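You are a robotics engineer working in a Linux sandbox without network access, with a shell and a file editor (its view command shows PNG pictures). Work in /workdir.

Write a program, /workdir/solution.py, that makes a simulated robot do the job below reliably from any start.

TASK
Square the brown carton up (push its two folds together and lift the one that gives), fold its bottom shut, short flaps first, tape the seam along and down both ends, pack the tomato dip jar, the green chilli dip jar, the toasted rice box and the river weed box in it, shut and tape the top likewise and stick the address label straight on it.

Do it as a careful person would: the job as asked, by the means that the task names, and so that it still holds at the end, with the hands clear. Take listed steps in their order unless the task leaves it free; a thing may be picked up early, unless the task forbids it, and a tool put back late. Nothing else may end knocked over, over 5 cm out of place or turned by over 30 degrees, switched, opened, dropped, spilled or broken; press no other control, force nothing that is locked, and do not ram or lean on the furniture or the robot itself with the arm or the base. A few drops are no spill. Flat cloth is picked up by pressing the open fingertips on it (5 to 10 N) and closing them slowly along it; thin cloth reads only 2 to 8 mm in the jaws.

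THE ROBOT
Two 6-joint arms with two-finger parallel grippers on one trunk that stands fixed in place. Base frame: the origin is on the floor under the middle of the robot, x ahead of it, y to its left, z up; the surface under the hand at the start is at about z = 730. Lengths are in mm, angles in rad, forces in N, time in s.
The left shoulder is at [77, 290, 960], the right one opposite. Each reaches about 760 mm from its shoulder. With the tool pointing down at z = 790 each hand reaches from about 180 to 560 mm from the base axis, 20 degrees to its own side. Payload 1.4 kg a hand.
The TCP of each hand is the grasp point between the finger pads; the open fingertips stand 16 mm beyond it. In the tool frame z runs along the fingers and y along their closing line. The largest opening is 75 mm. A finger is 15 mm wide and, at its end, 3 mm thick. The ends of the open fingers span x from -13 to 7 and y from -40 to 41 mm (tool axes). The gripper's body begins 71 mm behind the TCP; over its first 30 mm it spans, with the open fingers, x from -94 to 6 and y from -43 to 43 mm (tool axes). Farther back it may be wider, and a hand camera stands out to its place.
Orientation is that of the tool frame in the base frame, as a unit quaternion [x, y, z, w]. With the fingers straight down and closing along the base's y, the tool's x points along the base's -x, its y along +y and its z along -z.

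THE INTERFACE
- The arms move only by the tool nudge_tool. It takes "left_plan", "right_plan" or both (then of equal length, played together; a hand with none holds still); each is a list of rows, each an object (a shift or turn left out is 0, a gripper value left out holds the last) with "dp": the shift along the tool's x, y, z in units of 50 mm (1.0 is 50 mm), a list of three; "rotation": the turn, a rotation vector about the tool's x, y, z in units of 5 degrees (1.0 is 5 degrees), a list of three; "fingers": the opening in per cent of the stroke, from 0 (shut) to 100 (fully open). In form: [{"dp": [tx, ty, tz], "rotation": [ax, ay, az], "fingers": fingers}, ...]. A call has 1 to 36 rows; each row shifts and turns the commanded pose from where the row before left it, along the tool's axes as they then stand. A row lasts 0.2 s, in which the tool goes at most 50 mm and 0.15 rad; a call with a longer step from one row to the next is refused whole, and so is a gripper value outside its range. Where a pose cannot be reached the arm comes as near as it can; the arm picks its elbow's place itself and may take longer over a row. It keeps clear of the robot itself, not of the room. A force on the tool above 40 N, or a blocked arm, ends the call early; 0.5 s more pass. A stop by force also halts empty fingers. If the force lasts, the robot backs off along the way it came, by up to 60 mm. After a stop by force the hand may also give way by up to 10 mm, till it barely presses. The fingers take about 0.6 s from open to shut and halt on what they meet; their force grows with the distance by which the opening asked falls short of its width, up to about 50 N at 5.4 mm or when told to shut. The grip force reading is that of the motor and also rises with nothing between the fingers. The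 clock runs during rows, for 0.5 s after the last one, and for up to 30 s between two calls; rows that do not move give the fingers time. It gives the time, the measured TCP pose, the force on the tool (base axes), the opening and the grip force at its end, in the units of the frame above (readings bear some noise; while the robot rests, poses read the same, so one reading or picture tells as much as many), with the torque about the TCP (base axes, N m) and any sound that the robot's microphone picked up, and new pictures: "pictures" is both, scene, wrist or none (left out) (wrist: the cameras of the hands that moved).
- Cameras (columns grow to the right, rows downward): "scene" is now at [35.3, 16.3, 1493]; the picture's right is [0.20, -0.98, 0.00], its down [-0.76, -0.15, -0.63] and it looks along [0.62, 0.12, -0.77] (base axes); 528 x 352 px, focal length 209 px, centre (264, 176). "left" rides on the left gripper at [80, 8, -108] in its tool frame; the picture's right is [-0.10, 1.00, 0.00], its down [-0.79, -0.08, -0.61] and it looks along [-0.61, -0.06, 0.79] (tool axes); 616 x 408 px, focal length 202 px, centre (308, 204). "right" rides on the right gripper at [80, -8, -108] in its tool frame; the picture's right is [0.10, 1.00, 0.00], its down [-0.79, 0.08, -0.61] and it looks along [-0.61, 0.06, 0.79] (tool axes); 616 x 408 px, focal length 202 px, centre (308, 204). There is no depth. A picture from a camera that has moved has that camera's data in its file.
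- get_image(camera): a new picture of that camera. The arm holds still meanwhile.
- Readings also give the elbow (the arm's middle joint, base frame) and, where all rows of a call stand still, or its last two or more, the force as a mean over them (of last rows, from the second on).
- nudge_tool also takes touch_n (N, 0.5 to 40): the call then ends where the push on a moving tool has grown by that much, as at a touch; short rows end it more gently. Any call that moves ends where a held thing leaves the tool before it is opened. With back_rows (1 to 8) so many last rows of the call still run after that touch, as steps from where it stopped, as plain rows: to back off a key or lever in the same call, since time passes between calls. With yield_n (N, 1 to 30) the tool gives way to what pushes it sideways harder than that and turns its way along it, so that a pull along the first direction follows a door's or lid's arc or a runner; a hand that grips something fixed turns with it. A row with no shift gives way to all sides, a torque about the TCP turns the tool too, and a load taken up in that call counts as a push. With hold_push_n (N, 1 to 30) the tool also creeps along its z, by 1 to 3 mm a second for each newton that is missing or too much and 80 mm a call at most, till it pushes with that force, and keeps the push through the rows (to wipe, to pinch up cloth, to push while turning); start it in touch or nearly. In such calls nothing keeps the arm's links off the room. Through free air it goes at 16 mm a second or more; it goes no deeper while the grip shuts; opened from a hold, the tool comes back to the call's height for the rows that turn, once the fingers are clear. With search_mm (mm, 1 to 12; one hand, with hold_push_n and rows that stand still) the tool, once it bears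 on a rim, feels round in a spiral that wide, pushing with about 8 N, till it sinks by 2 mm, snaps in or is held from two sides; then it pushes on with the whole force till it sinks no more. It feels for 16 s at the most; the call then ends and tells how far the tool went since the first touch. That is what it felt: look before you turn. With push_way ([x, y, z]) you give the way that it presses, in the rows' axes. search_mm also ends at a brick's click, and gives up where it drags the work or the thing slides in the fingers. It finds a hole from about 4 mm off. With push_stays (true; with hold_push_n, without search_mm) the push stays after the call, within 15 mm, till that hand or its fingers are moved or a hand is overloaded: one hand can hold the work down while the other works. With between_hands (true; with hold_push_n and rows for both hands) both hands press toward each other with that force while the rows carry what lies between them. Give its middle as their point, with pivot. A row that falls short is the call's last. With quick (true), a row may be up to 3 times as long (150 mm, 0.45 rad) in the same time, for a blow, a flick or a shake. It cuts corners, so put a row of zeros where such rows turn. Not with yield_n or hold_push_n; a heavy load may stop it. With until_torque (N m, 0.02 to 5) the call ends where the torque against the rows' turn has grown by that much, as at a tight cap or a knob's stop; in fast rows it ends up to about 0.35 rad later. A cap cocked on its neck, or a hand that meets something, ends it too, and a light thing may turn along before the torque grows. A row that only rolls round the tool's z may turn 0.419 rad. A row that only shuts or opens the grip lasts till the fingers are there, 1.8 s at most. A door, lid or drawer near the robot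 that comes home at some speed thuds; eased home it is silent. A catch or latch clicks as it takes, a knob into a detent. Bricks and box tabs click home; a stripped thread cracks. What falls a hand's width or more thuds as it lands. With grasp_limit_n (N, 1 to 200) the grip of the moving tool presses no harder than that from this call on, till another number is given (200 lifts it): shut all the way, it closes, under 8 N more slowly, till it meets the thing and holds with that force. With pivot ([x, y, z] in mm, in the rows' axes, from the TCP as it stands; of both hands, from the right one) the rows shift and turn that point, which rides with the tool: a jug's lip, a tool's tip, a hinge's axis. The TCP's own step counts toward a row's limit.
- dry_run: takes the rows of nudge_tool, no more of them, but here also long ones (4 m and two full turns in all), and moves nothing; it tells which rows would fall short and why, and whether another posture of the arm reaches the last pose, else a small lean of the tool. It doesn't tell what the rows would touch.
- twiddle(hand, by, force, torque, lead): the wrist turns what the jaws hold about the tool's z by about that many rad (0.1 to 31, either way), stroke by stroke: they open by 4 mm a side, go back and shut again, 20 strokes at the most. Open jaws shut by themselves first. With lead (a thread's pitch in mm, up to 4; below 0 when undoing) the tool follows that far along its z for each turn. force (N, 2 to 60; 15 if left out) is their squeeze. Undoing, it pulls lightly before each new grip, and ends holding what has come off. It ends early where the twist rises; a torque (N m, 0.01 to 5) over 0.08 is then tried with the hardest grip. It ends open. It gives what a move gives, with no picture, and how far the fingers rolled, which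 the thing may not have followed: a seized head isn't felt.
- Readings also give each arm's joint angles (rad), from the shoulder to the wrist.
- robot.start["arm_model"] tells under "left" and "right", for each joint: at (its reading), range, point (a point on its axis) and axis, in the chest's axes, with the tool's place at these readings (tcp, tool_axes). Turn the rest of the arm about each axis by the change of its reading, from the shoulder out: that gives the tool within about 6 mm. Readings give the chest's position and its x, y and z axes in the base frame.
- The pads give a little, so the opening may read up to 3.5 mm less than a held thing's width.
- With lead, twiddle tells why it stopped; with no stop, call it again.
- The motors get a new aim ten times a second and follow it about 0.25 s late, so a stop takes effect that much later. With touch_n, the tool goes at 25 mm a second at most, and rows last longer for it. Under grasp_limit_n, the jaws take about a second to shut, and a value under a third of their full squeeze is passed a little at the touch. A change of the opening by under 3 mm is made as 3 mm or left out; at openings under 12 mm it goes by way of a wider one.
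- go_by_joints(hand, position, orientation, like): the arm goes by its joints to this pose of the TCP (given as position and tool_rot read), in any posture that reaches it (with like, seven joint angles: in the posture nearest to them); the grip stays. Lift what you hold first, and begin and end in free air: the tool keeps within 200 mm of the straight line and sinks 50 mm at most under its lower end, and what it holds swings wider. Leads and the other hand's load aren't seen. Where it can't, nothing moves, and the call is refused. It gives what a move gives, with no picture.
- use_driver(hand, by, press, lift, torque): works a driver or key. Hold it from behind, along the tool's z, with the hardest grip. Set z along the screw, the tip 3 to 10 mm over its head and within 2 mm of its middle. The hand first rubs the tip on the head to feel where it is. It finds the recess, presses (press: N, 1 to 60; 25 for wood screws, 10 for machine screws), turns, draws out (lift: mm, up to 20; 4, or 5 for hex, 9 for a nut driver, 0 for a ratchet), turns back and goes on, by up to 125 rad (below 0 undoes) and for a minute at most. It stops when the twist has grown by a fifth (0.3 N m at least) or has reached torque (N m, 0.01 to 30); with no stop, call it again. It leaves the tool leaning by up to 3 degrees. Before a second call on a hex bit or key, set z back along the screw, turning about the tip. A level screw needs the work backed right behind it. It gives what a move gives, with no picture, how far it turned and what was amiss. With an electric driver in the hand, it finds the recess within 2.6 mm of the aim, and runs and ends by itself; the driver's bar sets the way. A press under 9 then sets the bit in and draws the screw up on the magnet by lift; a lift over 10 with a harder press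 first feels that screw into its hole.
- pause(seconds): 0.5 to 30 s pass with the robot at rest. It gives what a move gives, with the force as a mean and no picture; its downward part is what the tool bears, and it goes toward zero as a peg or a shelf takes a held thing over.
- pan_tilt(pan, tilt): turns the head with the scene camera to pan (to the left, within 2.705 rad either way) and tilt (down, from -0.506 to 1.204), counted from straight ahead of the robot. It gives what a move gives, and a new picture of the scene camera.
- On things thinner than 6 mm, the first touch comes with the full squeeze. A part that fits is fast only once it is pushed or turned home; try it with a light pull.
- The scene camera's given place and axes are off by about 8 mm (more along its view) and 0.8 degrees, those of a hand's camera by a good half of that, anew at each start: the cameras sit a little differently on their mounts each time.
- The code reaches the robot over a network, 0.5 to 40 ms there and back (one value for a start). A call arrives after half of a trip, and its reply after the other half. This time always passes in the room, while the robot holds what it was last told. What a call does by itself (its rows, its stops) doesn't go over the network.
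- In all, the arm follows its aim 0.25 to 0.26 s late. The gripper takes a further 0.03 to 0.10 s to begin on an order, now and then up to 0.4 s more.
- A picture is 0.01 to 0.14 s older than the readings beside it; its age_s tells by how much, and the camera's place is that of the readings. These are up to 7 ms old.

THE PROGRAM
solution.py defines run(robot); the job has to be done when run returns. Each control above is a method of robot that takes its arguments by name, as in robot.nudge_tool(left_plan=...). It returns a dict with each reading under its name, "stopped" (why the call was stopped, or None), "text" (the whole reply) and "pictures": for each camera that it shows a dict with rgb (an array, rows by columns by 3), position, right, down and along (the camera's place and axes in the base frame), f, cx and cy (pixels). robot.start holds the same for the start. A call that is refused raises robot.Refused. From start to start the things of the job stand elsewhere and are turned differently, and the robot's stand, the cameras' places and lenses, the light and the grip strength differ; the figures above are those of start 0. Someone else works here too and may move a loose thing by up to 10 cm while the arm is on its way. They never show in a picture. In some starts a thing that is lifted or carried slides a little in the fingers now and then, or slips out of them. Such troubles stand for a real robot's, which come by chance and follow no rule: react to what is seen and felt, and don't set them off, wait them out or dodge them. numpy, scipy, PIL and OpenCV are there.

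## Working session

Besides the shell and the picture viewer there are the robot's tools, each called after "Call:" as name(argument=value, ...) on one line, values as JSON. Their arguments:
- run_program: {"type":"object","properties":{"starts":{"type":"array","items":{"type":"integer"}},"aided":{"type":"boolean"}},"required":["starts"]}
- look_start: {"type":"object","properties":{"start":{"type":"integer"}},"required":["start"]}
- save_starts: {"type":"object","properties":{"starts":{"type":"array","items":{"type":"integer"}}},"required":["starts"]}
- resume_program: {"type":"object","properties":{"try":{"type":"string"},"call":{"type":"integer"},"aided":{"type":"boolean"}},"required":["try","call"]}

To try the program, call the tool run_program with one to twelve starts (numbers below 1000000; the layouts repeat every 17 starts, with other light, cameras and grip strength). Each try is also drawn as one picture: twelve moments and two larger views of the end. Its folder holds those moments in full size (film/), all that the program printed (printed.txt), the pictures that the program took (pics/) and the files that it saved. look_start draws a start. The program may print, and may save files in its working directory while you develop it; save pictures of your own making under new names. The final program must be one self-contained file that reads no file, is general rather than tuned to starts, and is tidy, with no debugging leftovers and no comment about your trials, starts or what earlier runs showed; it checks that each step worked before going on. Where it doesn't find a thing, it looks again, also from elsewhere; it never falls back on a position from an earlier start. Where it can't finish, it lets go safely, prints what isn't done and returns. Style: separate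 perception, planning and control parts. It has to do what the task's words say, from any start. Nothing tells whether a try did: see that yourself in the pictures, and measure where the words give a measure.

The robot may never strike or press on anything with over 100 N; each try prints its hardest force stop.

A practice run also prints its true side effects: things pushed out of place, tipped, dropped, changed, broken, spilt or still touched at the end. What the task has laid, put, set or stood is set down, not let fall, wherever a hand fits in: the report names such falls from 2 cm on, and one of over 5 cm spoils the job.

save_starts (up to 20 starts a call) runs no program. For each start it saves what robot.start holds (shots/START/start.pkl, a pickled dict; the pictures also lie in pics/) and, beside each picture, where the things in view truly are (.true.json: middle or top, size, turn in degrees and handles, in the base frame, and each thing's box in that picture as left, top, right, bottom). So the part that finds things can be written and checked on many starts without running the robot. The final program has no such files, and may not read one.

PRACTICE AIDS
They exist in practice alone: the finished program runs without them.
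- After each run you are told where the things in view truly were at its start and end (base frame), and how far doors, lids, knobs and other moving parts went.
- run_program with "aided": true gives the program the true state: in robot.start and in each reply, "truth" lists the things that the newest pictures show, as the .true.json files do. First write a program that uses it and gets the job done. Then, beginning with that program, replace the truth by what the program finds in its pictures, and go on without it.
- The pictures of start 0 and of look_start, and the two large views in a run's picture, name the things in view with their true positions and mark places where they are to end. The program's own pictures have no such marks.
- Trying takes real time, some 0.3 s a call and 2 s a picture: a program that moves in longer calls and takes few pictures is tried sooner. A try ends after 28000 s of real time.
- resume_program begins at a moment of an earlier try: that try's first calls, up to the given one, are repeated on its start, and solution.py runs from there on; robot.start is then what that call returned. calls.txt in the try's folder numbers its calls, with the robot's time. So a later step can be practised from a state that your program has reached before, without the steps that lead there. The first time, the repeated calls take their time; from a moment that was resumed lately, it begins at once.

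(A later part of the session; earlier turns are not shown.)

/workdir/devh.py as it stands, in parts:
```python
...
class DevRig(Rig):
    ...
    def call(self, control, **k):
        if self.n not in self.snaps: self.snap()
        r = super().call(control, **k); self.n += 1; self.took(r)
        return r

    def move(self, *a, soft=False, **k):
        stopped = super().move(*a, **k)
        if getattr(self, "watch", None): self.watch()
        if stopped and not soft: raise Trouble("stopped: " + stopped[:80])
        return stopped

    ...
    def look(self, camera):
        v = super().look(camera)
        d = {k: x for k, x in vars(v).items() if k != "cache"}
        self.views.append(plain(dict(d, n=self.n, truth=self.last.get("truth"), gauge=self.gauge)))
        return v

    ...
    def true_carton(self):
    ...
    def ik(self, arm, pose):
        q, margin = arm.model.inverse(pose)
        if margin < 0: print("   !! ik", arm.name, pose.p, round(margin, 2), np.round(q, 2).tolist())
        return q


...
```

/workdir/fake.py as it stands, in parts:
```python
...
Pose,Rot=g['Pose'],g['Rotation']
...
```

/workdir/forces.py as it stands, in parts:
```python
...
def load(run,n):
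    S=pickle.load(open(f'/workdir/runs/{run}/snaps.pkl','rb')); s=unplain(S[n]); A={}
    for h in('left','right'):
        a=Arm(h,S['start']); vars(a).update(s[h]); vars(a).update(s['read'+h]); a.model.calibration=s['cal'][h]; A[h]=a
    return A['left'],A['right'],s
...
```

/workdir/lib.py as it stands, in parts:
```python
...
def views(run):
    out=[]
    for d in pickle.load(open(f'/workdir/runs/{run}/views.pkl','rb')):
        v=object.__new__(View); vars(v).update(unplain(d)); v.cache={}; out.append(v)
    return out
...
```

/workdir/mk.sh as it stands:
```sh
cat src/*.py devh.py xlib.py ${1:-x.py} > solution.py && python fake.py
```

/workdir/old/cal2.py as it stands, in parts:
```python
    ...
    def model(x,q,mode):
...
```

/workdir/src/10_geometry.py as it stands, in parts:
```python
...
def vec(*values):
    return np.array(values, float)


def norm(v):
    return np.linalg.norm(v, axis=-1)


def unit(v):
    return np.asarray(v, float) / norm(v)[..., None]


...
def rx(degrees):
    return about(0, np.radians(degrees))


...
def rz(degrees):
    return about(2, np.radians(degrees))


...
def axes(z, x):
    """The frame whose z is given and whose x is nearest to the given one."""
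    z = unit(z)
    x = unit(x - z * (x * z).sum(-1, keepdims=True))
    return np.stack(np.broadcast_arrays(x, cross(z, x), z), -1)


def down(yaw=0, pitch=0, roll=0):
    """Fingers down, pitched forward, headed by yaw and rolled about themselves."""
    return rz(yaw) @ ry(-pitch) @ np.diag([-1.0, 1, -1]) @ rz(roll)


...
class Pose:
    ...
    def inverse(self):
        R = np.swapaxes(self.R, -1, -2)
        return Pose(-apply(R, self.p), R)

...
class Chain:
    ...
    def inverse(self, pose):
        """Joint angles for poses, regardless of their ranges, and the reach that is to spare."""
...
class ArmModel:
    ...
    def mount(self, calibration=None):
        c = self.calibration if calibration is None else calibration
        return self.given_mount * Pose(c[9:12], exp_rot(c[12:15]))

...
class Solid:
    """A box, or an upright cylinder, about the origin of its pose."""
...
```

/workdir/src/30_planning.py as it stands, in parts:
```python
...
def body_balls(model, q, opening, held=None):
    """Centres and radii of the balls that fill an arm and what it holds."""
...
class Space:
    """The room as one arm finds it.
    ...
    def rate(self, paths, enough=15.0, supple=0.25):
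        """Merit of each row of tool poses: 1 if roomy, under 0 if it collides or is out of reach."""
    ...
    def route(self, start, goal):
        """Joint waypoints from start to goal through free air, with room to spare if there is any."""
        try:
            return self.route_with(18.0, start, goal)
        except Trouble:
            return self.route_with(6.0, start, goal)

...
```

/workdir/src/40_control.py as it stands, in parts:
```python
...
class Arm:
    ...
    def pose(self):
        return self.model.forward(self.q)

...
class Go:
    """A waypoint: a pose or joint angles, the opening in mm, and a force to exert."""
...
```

View /workdir/start0/pics/000_scene.png

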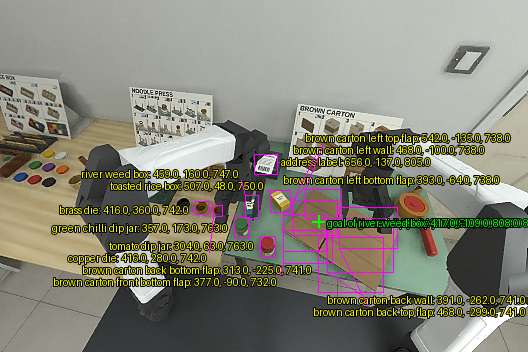

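```bash
cd /workdir && for r in 015 016 017; do echo "== $r"; grep -A40 "def main" runs/${r}_start5/solution.py | head -32; grep RESUME= runs/${r}_start5/solution.py; done; cut -c1-220 runs/016_start5/printed.txt | head -40; cut -c1-220 runs/017_start5/printed.txt | head -30
```

```text
== 015
def main(b):
    C=b.load_calibration(); L,R=b.left,b.right
    RL=C.R@level(vec(.37,0,-.93),-Y); RR=C.R@level(vec(-.37,0,-.93),-Y); RV=C.R@axes(-Z,-Y)
    tl=lambda x,z: tip_pose(C((x,0,z)),RL); tr=lambda x,z,r=RR: tip_pose(C((x,0,z)),r)
    b.move(left=Go(b.ik(L,tl(-160,80)),0),right=Go(b.ik(R,tr(265,80,RV)),0))
    b.move(right=[tr(265,5,RV),tr(222,5,RV),tr(235,10,RV)],speed=60); b.state('shifted',C)
    C=C*Pose((-33,0,0))
    b.move(left=tl(-118,10),right=tr(268,10)); b.settle(L,R); b.state('above',C)
    b.move(left=tl(-118,-6),right=tr(268,-6),speed=30); b.state(f'z',C)
    zl=C.local(L.pose(FINGERTIP))[2]; zr=C.local(R.pose(FINGERTIP))[2]
    b.move(left=tl(-118,zl+.5),right=tr(268,zr+7.5),speed=30); b.settle(R,within=.5); b.state('level',C)
    b.move(left=tl(-101,zl+.5),right=tr(251,zr+7.5),speed=30); b.state('in',C)
    b.look('right');b.peek(); b.mem.update(C=C,RL=RL,RR=RR)
== 016
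def main(b):
    L,R=b.left,b.right; C,RL,RR=[b.mem[k] for k in('C','RL','RR')]
    tl=lambda x,z: tip_pose(C((x,0,z)),RL); tr=lambda x,z,r=RR: tip_pose(C((x,0,z)),r)
    ex=C.R[:,0]
    for F,z in ((3,7),(6,10),(9,20),(12,25),(15,25),(18,25),(22,25),(26,25)):
        b.move(left=Go(tl(-103,-1.5),push=F*ex-.5*Z),right=Go(tr(255,z),push=-F*ex+.5*Z),speed=60); b.state(f'F{F}',C); b.peek()
        if max(np.linalg.norm(a.lag) for a in (L,R))>20: break
    b.look('left');b.look('right')
RESUME=('015_start5',14)
== 017
def main(b):
    L,R=b.left,b.right; C,RL,RR=[b.mem[k] for k in('C','RL','RR')]
    tl=lambda x,z: tip_pose(C((x,0,z)),RL); tr=lambda x,z,r=RR: tip_pose(C((x,0,z)),r)
    ex=C.R[:,0]
    arc=lambda t,d=0: tr(106+d+150*np.cos(np.radians(t)),.5+150*np.sin(np.radians(t)))
    for F,ts in ((6,(14,20)),(3,(30,40)),(2,(50,60)),(1.5,(70,80)),(1,(90,)),(1,(100,))):
        b.move(left=[Go(tl(-103,-1.5),push=F*ex-.5*Z) for t in ts],right=[Go(arc(t),push=-F*ex) for t in ts],speed=80); b.state(f'F{F} {ts[-1]}',C); b.peek()
    b.look('left');b.look('right')
    b.move(right=Go(arc(100,60),push=0*Z),left=Go(tl(-103,-1.5),push=0*Z),speed=30); b.peek(); b.call('pause',seconds=5); b.peek()
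RESUME=('016_start5',22)
[15] F3 | L tip[-103.3    1.4   -1.4] lag[ 0.3 -1.4 -0.1] F[-3. -0.  1.] w0.0 | R tip[255.8   0.4   9.4] lag[-0.8 -0.4 -2.4] F[ 3.  1. -1.] w0.0
   C[ 434. -102.  733.] yaw-83.0 tilt0 Bb=0 Bt=0 Bw=178 Fb=0 Ft=0 Lb=0 Lt=0 Lw=2 
[17] F6 | L tip[-104.5    1.5   -1.9] lag[ 1.5 -1.5  0.4] F[-6. -0.  0.] w0.0 | R tip[256.8   1.5  12.4] lag[-1.8 -1.5 -2.4] F[ 4. -2. -1.] w0.0
   C[ 434. -102.  734.] yaw-83.0 tilt1 Bb=0 Bt=0 Bw=178 Fb=0 Ft=0 Lb=0 Lt=0 Lw=2 
[19] F9 | L tip[-105.9    0.8   -2.5] lag[ 2.9 -0.8  1. ] F[-9.  2.  0.] w0.0 | R tip[257.3   0.7  19.8] lag[-2.3 -0.7  0.2] F[ 8. -3. -0.] w0.0
   C[ 434. -102.  736.] yaw-83.0 tilt2 Bb=0 Bt=0 Bw=178 Fb=-0 Ft=0 Lb=0 Lt=0 Lw=2 
[21] F12 | L tip[-108.     0.1   -3.4] lag[ 5.  -0.1  1.9] F[-15.  -2.  -1.] w0.0 | R tip[256.3   0.1  28.7] lag[-1.3 -0.1 -3.7] F[13.  0.  0.] w0.0
   C[ 434. -102.  732.] yaw-83.0 tilt0 Bb=0 Bt=0 Bw=169 Fb=-0 Ft=0 Lb=0 Lt=0 Lw=11 Rb=-0 
[23] F15 | L tip[-109.2   -1.    -4.1] lag[6.2 1.  2.6] F[-14.   1.   2.] w0.0 | R tip[257.    0.6  32.4] lag[-2.  -0.6 -7.4] F[14. -1.  2.] w0.0
   C[ 434. -102.  732.] yaw-83.0 tilt0 Bb=0 Bt=0 Bw=167 Fb=-0 Ft=0 Lb=0 Lt=0 Lw=13 Rb=-0 
[25] F18 | L tip[-111.2   -1.7   -5.4] lag[8.2 1.7 3.9] F[-19.  -0.   1.] w0.0 | R tip[256.9   1.   36.1] lag[ -1.9  -1.  -11.1] F[18. -2.  1.] w0.0
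   C[ 433. -102.  732.] yaw-83.0 tilt0 Bb=0 Bt=0 Bw=166 Fb=0 Ft=0 Lb=0 Lt=0 Lw=14 Rb=-0 
   >> stops so far: 1
   STOP stopped in row 3 (left hand): the arm was blocked (hand on something outside); the commanded pose is now the measured one
[27] F22 | L tip[-102.8    1.    -1.5] lag[0. 0. 0.] F[-4. -0.  5.] w0.0 | R tip[258.1   3.   38. ] lag[0. 0. 0.] F[-0. -0.  1.] w0.0
   C[ 434. -103.  732.] yaw-83.0 tilt0 Bb=0 Bt=0 Bw=178 Fb=-0 Ft=-0 Lb=0 Lt=0 Lw=2 
   >> stops so far: 1
[29] F26 | L tip[ 46.5  -1.3 115.3] lag[-149.5    1.3 -116.8] F[ 1.  1. -1.] w0.0 | R tip[ 97.5 -27.1 100.2] lag[157.5  27.1 -75.2] F[0. 0. 1.] w0.0
   C[ 439. -131.  732.] yaw-84.0 tilt0 Bb=0 Bt=0 Bw=178 Fb=-0 Ft=-0 Lb=0 Lt=0 Lw=2 
calls 32
[23] F6 20 | L tip[-104.3    1.4   -1.8] lag[ 1.3 -1.4  0.3] F[-5.  1.  1.] w0.0 | R tip[251.8  -1.   53.3] lag[-4.8  1.  -1.5] F[ 7. -0. -0.] w0.0
   C[ 433. -102.  740.] yaw-83.0 tilt4 Bb=0 Bt=0 Bw=170 Fb=-0 Lb=0 Lt=0 Lw=10 Rb=-0 Rw=10 
[25] F3 40 | L tip[-103.     1.8   -1.5] lag[-0.  -1.8 -0. ] F[-3. -1.  2.] w0.0 | R tip[241.8   5.6  98.7] lag[-20.9  -5.6  -1.8] F[7. 1. 1.] w0.0
   C[435. -99. 754.] yaw-82.0 tilt12 Bb=0 Bt=0 Bw=171 Fb=-0 Lb=0 Lt=0 Lw=9 Rb=-0 Rw=9 
[27] F2 60 | L tip[-102.9    2.4   -1.1] lag[-0.1 -2.4 -0.4] F[-2. -1.  2.] w0.0 | R tip[214.6  12.  135.3] lag[-33.6 -12.   -4.9] F[5. 2. 3.] w0.0
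   C[ 437. -100.  747.] yaw-81.0 tilt8 Bb=0 Bt=0 Bw=144 Fb=-0 Lb=0 Lt=0 Lw=36 Rb=-0 Rw=36 
[29] F1.5 80 | L tip[-102.7    2.4   -1. ] lag[-0.3 -2.4 -0.5] F[-1.  0.  2.] w0.0 | R tip[139.3   2.6 151.4] lag[-7.3 -2.6 -3.1] F[3. 1. 1.] w0.0
   C[ 435. -102.  734.] yaw-83.0 tilt0 Bb=0 Bt=0 Bw=102 Fb=-0 Lb=0 Lt=0 Lw=78 Rb=-0 Rw=78 
[31] F1 90 | L tip[-102.8    2.1   -1.3] lag[-0.2 -2.1 -0.2] F[-1.  0.  1.] w0.0 | R tip[115.    1.6 153.3] lag[-9.  -1.6 -2.8] F[4. 3. 1.] w0.0
   C[ 435. -103.  733.] yaw-83.0 tilt1 Bb=0 Bt=0 Bw=92 Fb=0 Lb=0 Lt=2 Lw=88 Rb=-0 Rw=88 
[33] F1 100 | L tip[-103.     2.1   -1.4] lag[-0.  -2.1 -0.1] F[-2. -0.  2.] w0.0 | R tip[ 94.6  -0.9 150.9] lag[-14.6   0.9  -2.7] F[4. 1. 1.] w0.0
   C[ 435. -128.  736.] yaw-84.0 tilt1 Bb=0 Bt=0 Bw=74 Fb=0 Lb=0 Lt=4 Lw=106 Rb=-0 Rw=106 
   C[ 434. -104.  732.] yaw-83.0 tilt0 Bb=0 Bt=0 Bw=130 Fb=0 Lb=0 Lt=2 Lw=50 Rb=-0 Rt=-0 Rw=50 
   C[ 434. -104.  732.] yaw-83.0 tilt0 Bb=0 Bt=0 Bw=136 Lb=0 Lt=2 Lw=44 Rb=-0 Rt=-0 Rw=44 
calls 40
```

```bash
cd /workdir && cat maps.py; python -c "
import pickle
T=pickle.load(open('things.pkl','rb'))
print(type(T)); print(T[5])
import json
j=json.load(open('shots/5/pics/000_scene.true.json'))
j=j if isinstance(j,list) else j['things']
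for t in j: print({k:v for k,v in t.items() if k!='box'})
"; cat runs/069_start5/calls.txt | tail -3; ls runs/069_start5
```

```text
from lib import *
import json
T=pickle.load(open('things.pkl','rb'))
print(list(T[5].keys())); print(T[5]['address label'])
W,H=330,300
def px(p): return np.stack([(520-p[...,1])*.27,(1080-p[...,0])*.27],-1).astype(np.int32)
ims=[]
for s in range(17):
    im=np.full((H,W,3),255,np.uint8)
    for g in range(200,1000,200): cv2.line(im,tuple(px(vec(g,520)).tolist()),tuple(px(vec(g,-700)).tolist()),(225,225,225))
    for g in range(-600,500,200): cv2.line(im,tuple(px(vec(0,g)).tolist()),tuple(px(vec(1080,g)).tolist()),(225,225,225) if g else (170,170,170))
    for k,t in T[s].items():
        P=Pose(t['centre'],rz(t['yaw'])); h=vec(*t.get('size',(20,20,20)))/2
        col=(0,0,255) if 'tomato' in k else (0,160,0) if 'chilli' in k else (0,190,220) if 'rice' in k else (160,160,0) if 'weed' in k else (120,120,120)
        if 'gun' in k:
            for so in Gun.SOLIDS[:3]:
                so=so.placed(P); cv2.polylines(im,[px(so.pose(vec((1,1,0),(1,-1,0),(-1,-1,0),(-1,1,0))*so.half))],True,(0,0,200))
        else: cv2.polylines(im,[px(P(vec((1,1,0),(1,-1,0),(-1,-1,0),(-1,1,0))*h))],True,col,2)
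    tr={t['name']:t for t in (lambda j: j if isinstance(j,list) else j['things'])(json.load(open(f'shots/{s}/pics/000_scene.true.json')))}
    b=object.__new__(DevRig); b.seen=b.T=tr; b.gauge=Pose(); c=b.true_carton()
    for k,so in c.panels().items():
        if k[0] in('left','back'):
            so=so.placed(c.pose); cv2.polylines(im,[px(so.pose(vec((1,1,0),(1,-1,0),(-1,-1,0),(-1,1,0))*so.half))],True,(30,90,160) if k[1]!='bottom' else (200,0,200))
    for y in(300,-300): cv2.circle(im,tuple(px(vec(60,y)).tolist()),5,(0,0,0),-1)
    cv2.putText(im,str(s),(5,20),0,.7,(0,0,0),2); cv2.rectangle(im,(0,0),(W-1,H-1),(0,0,0)); ims.append(im[40:])
ims.append(ims[0]*0)
cv2.imwrite('pics/a.png',np.vstack([np.hstack(ims[i:i+6]) for i in range(0,18,6)]))
<class 'dict'>
{'tomato dip jar': {'name': 'tomato dip jar', 'centre': [474.0, 133.0, 763.0], 'size': [52.0, 52.0, 66.0], 'yaw': -75.0, 'tilt': 0, 'foot_top_z': [730.0, 796.0], 'box': [160, 222, 196, 257]}, 'green chilli dip jar': {'name': 'green chilli dip jar', 'centre': [381.0, 132.0, 763.0], 'size': [52.0, 52.0, 66.0], 'yaw': -157.0, 'tilt': 0, 'foot_top_z': [730.0, 796.0], 'box': [129, 188, 175, 227]}, 'toasted rice box': {'name': 'toasted rice box', 'centre': [627.0, 25.0, 750.0], 'size': [45.0, 75.0, 40.0], 'yaw': 73.0, 'tilt': 0, 'foot_top_z': [730.0, 770.0], 'box': [159, 262, 186, 290]}, 'river weed box': {'name': 'river weed box', 'centre': [582.0, 121.0, 747.0], 'size': [45.0, 85.0, 35.0], 'yaw': -123.0, 'tilt': 0, 'foot_top_z': [730.0, 765.0], 'box': [187, 246, 207, 270]}, 'address label': {'name': 'address label', 'centre': [736.0, 132.0, 805.0], 'size': [76.0, 114.0, 0.0], 'yaw': -97.0, 'tilt': 0, 'foot_top_z': [804.0, 806.0]}, 'black die': {'name': 'black die', 'centre': [516.0, 440.0, 742.0], 'size': [52.0, 52.0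, 24.0], 'yaw': -90.0, 'tilt': 0, 'foot_top_z': [730.0, 754.0], 'box': [306, 222, 329, 243]}, 'brass die': {'name': 'brass die', 'centre': [516.0, 360.0, 742.0], 'size': [52.0, 52.0, 24.0], 'yaw': -90.0, 'tilt': 0, 'foot_top_z': [730.0, 754.0], 'box': [272, 225, 295, 246]}, 'red tape gun': {'centre': [566, -437, 759], 'yaw': -1}, 'copper die': {'name': 'copper die', 'centre': [516.0, 280.0, 742.0], 'size': [52.0, 52.0, 24.0], 'yaw': -90.0, 'tilt': 0, 'foot_top_z': [730.0, 754.0]}, 'wing nut': {'name': 'wing nut', 'centre': [611.0, 440.0, 740.0], 'size': [42.0, 18.0, 20.0], 'yaw': -90.0, 'tilt': 0, 'foot_top_z': [730.0, 750.0]}, 'noodle press base': {'name': 'noodle press base', 'centre': [568.0, 630.0, 818.0], 'size': [250.0, 130.0, 176.0], 'yaw': -90.0, 'tilt': 0, 'foot_top_z': [730.0, 906.0]}, 'label feeder': {'name': 'label feeder', 'centre': [761.0, 128.0, 767.0], 'size': [120.0, 118.0, 75.0], 'yaw': -97.0, 'tilt': 0, 'foot_top_z': [730.0, 805.0]}, 'carton leaflet': {'name': 'carton leaflet', 'centre': [897.0, -211.0, 863.0], 'size': [420.0, 193.0, 265.0], 'yaw': -89.0, 'tilt': 0, 'foot_top_z': [730.0, 995.0]}, 'hand wheel': {'name': 'hand wheel', 'centre': [611.0, 280.0, 737.0], 'size': [58.0, 58.0, 14.0], 'yaw': -90.0, 'tilt': 0, 'foot_top_z': [730.0, 744.0]}}
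{'name': 'brown carton', 'centre': [442.0, -131.0, 732.0], 'size': [210.0, 96.0, 4.0], 'yaw': -83.0, 'tilt': 0, 'foot_top_z': [730.0, 733.0]}
{'name': 'tomato dip jar', 'centre': [474.0, 133.0, 763.0], 'size': [52.0, 52.0, 66.0], 'yaw': -75.0, 'tilt': 0, 'foot_top_z': [730.0, 796.0]}
{'name': 'brown carton inside', 'top': [400.0, -136.0, 808.0], 'size': [198.0, 138.0], 'yaw': -83.0}
{'name': 'green chilli dip jar', 'centre': [381.0, 132.0, 763.0], 'size': [52.0, 52.0, 66.0], 'yaw': -157.0, 'tilt': 0, 'foot_top_z': [730.0, 796.0]}
{'name': 'toasted rice box', 'centre': [627.0, 25.0, 750.0], 'size': [45.0, 75.0, 40.0], 'yaw': 73.0, 'tilt': 0, 'foot_top_z': [730.0, 770.0]}
{'name': 'river weed box', 'centre': [582.0, 121.0, 747.0], 'size': [45.0, 85.0, 35.0], 'yaw': -123.0, 'tilt': 0, 'foot_top_z': [730.0, 765.0]}
{'name': 'address label', 'centre': [736.0, 132.0, 805.0], 'size': [76.0, 114.0, 0.0], 'yaw': -97.0, 'tilt': 0, 'foot_top_z': [804.0, 806.0]}
{'name': 'brown carton left bottom flap', 'centre': [356.0, -112.0, 738.0], 'handles': [[330.0, -139.0, 739.0]], 'moves': 'turns', 'axis': [0.13, -0.99, 0.03], 'pivot': [394.0, -107.0, 738.0], 'now': 0.0, 'shut_open': [90.0, 0.0]}
{'name': 'brown carton front bottom flap', 'centre': [356.0, -142.0, 732.0], 'handles': [[323.0, -112.0, 732.0]], 'moves': 'turns', 'axis': [-0.13, 0.99, 0.0], 'pivot': [394.0, -137.0, 732.0], 'now': 0.0, 'shut_open': [90.0, 0.0]}
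{'name': 'brown carton left wall', 'centre': [438.0, -101.0, 738.0], 'moves': 'turns', 'axis': [-0.99, -0.13, 0.0], 'pivot': [448.0, -175.0, 739.0], 'now': 2.0, 'shut_open': [90.0, 0.0]}
{'name': 'brown carton back bottom flap', 'centre': [376.0, -291.0, 741.0], 'handles': [[351.0, -328.0, 741.0]], 'moves': 'turns', 'axis': [0.13, -0.99, 0.0], 'pivot': [414.0, -286.0, 741.0], 'now': 0.0, 'shut_open': [90.0, 0.0]}
{'name': 'black die', 'centre': [516.0, 440.0, 742.0], 'size': [52.0, 52.0, 24.0], 'yaw': -90.0, 'tilt': 0, 'foot_top_z': [730.0, 754.0]}
{'name': 'brass die', 'centre': [516.0, 360.0, 742.0], 'size': [52.0, 52.0, 24.0], 'yaw': -90.0, 'tilt': 0, 'foot_top_z': [730.0, 754.0]}
{'name': 'brown carton back wall', 'centre': [461.0, -280.0, 741.0], 'moves': 'turns', 'axis': [-0.99, -0.13, 0.0], 'pivot': [475.0, -384.0, 739.0], 'now': 178.0, 'shut_open': [90.0, 0.0]}
{'name': 'brown carton left top flap', 'centre': [520.0, -91.0, 738.0], 'handles': [[549.0, -87.0, 738.0]], 'moves': 'turns', 'axis': [-0.13, 0.99, -0.03], 'pivot': [482.0, -95.0, 738.0], 'now': 0.0, 'shut_open': [90.0, 0.0]}
{'name': 'brown carton front top flap', 'centre': [528.0, -120.0, 732.0], 'handles': [[557.0, -116.0, 732.0]], 'moves': 'turns', 'axis': [0.13, -0.99, 0.0], 'pivot': [490.0, -125.0, 732.0], 'now': 0.0, 'shut_open': [90.0, 0.0]}
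513 547.2 s nudge_tool
514 548.4 s nudge_tool
515 548.4 s get_image
calls.txt
film
film.png
pics
printed.txt
snaps.pkl
solution.py
views.pkl
```

```bash
cd /workdir && cat > x.py <<'EOF'
def cal_poses(space, centre, count):
    rng=np.random.default_rng(0); n=6000; model=space.model
    eye=centre+unit(np.column_stack([rng.uniform(-1.3,.4,n),rng.uniform(-1.3,1.3,n),np.ones(n)]))*rng.uniform(230,400,(n,1))
    P=Pose(eye,axes(centre-eye,vec(1,.01,.02))@rz(rng.uniform(0,360,n))@rx(-rng.uniform(12,32,n)))*model.mount().inverse()
    ok=space.rate(P[:,None],enough=15,supple=.12)>=1
    q=model.inverse(P[ok])[0]; w=vec(1.5,1.5,1.5,1,1,.6)
    pick=[int(np.argmin(norm((q-q.mean(0))*w)))]
    while len(pick)<count: pick.append(int(np.argmax(norm((q[:,None]-q[pick])*w).min(1))))
    return q[pick],ok.sum()

def main(b):
    L,R=b.left,b.right
    safe=[Solid(Pose((900,0,715)),(1400,2400,200)),Solid(Pose((900,0,900)),(420,2400,400))]
    def space(a,op):
        o=L if a is R else R
        return Space(a.model,op,safe,(),body_balls(o.model,o.q_goal,75))
    def go(a,q,op=0):
        b.move(**{a.name:[Go(w,op) for w in space(a,a.fingers*.75).route(a.q_goal,q)]},speed=230,spin=.7)
    park={L:b.ik(L,Pose((230,430,1000),down(20,20))),R:b.ik(R,Pose((130,-560,1000),down(-70,20)))}
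    go(L,park[L]); go(R,park[R])
    for p,t in ((.3,.85),(-.8,1.0),(-.25,.95)):
        r=b.call('pan_tilt',pan=p,tilt=t); b.look('scene')
    c=b.true_carton(); centre=c.pose((75,0,0))
    for a in (R,L):
        qs,n=cal_poses(space(a,0),centre,12); qs=list(qs)
        while qs:
            q=qs.pop(int(np.argmin([np.abs(q-a.q_goal).max() for q in qs])))
            try: go(a,q)
            except Trouble as e: print('!!',e); continue
            v=b.look(a.name); b.views[-1].update(q_read=a.q_read,q_command=a.q_command)
        go(a,park[a])
EOF
./mk.sh; for s in 2 4 9 14 16; do python fake.py $s; done
```

```text
ok
calls 59
ok
calls 58
ok
calls 58
ok
calls 58
ok
calls 59
ok
calls 58
```

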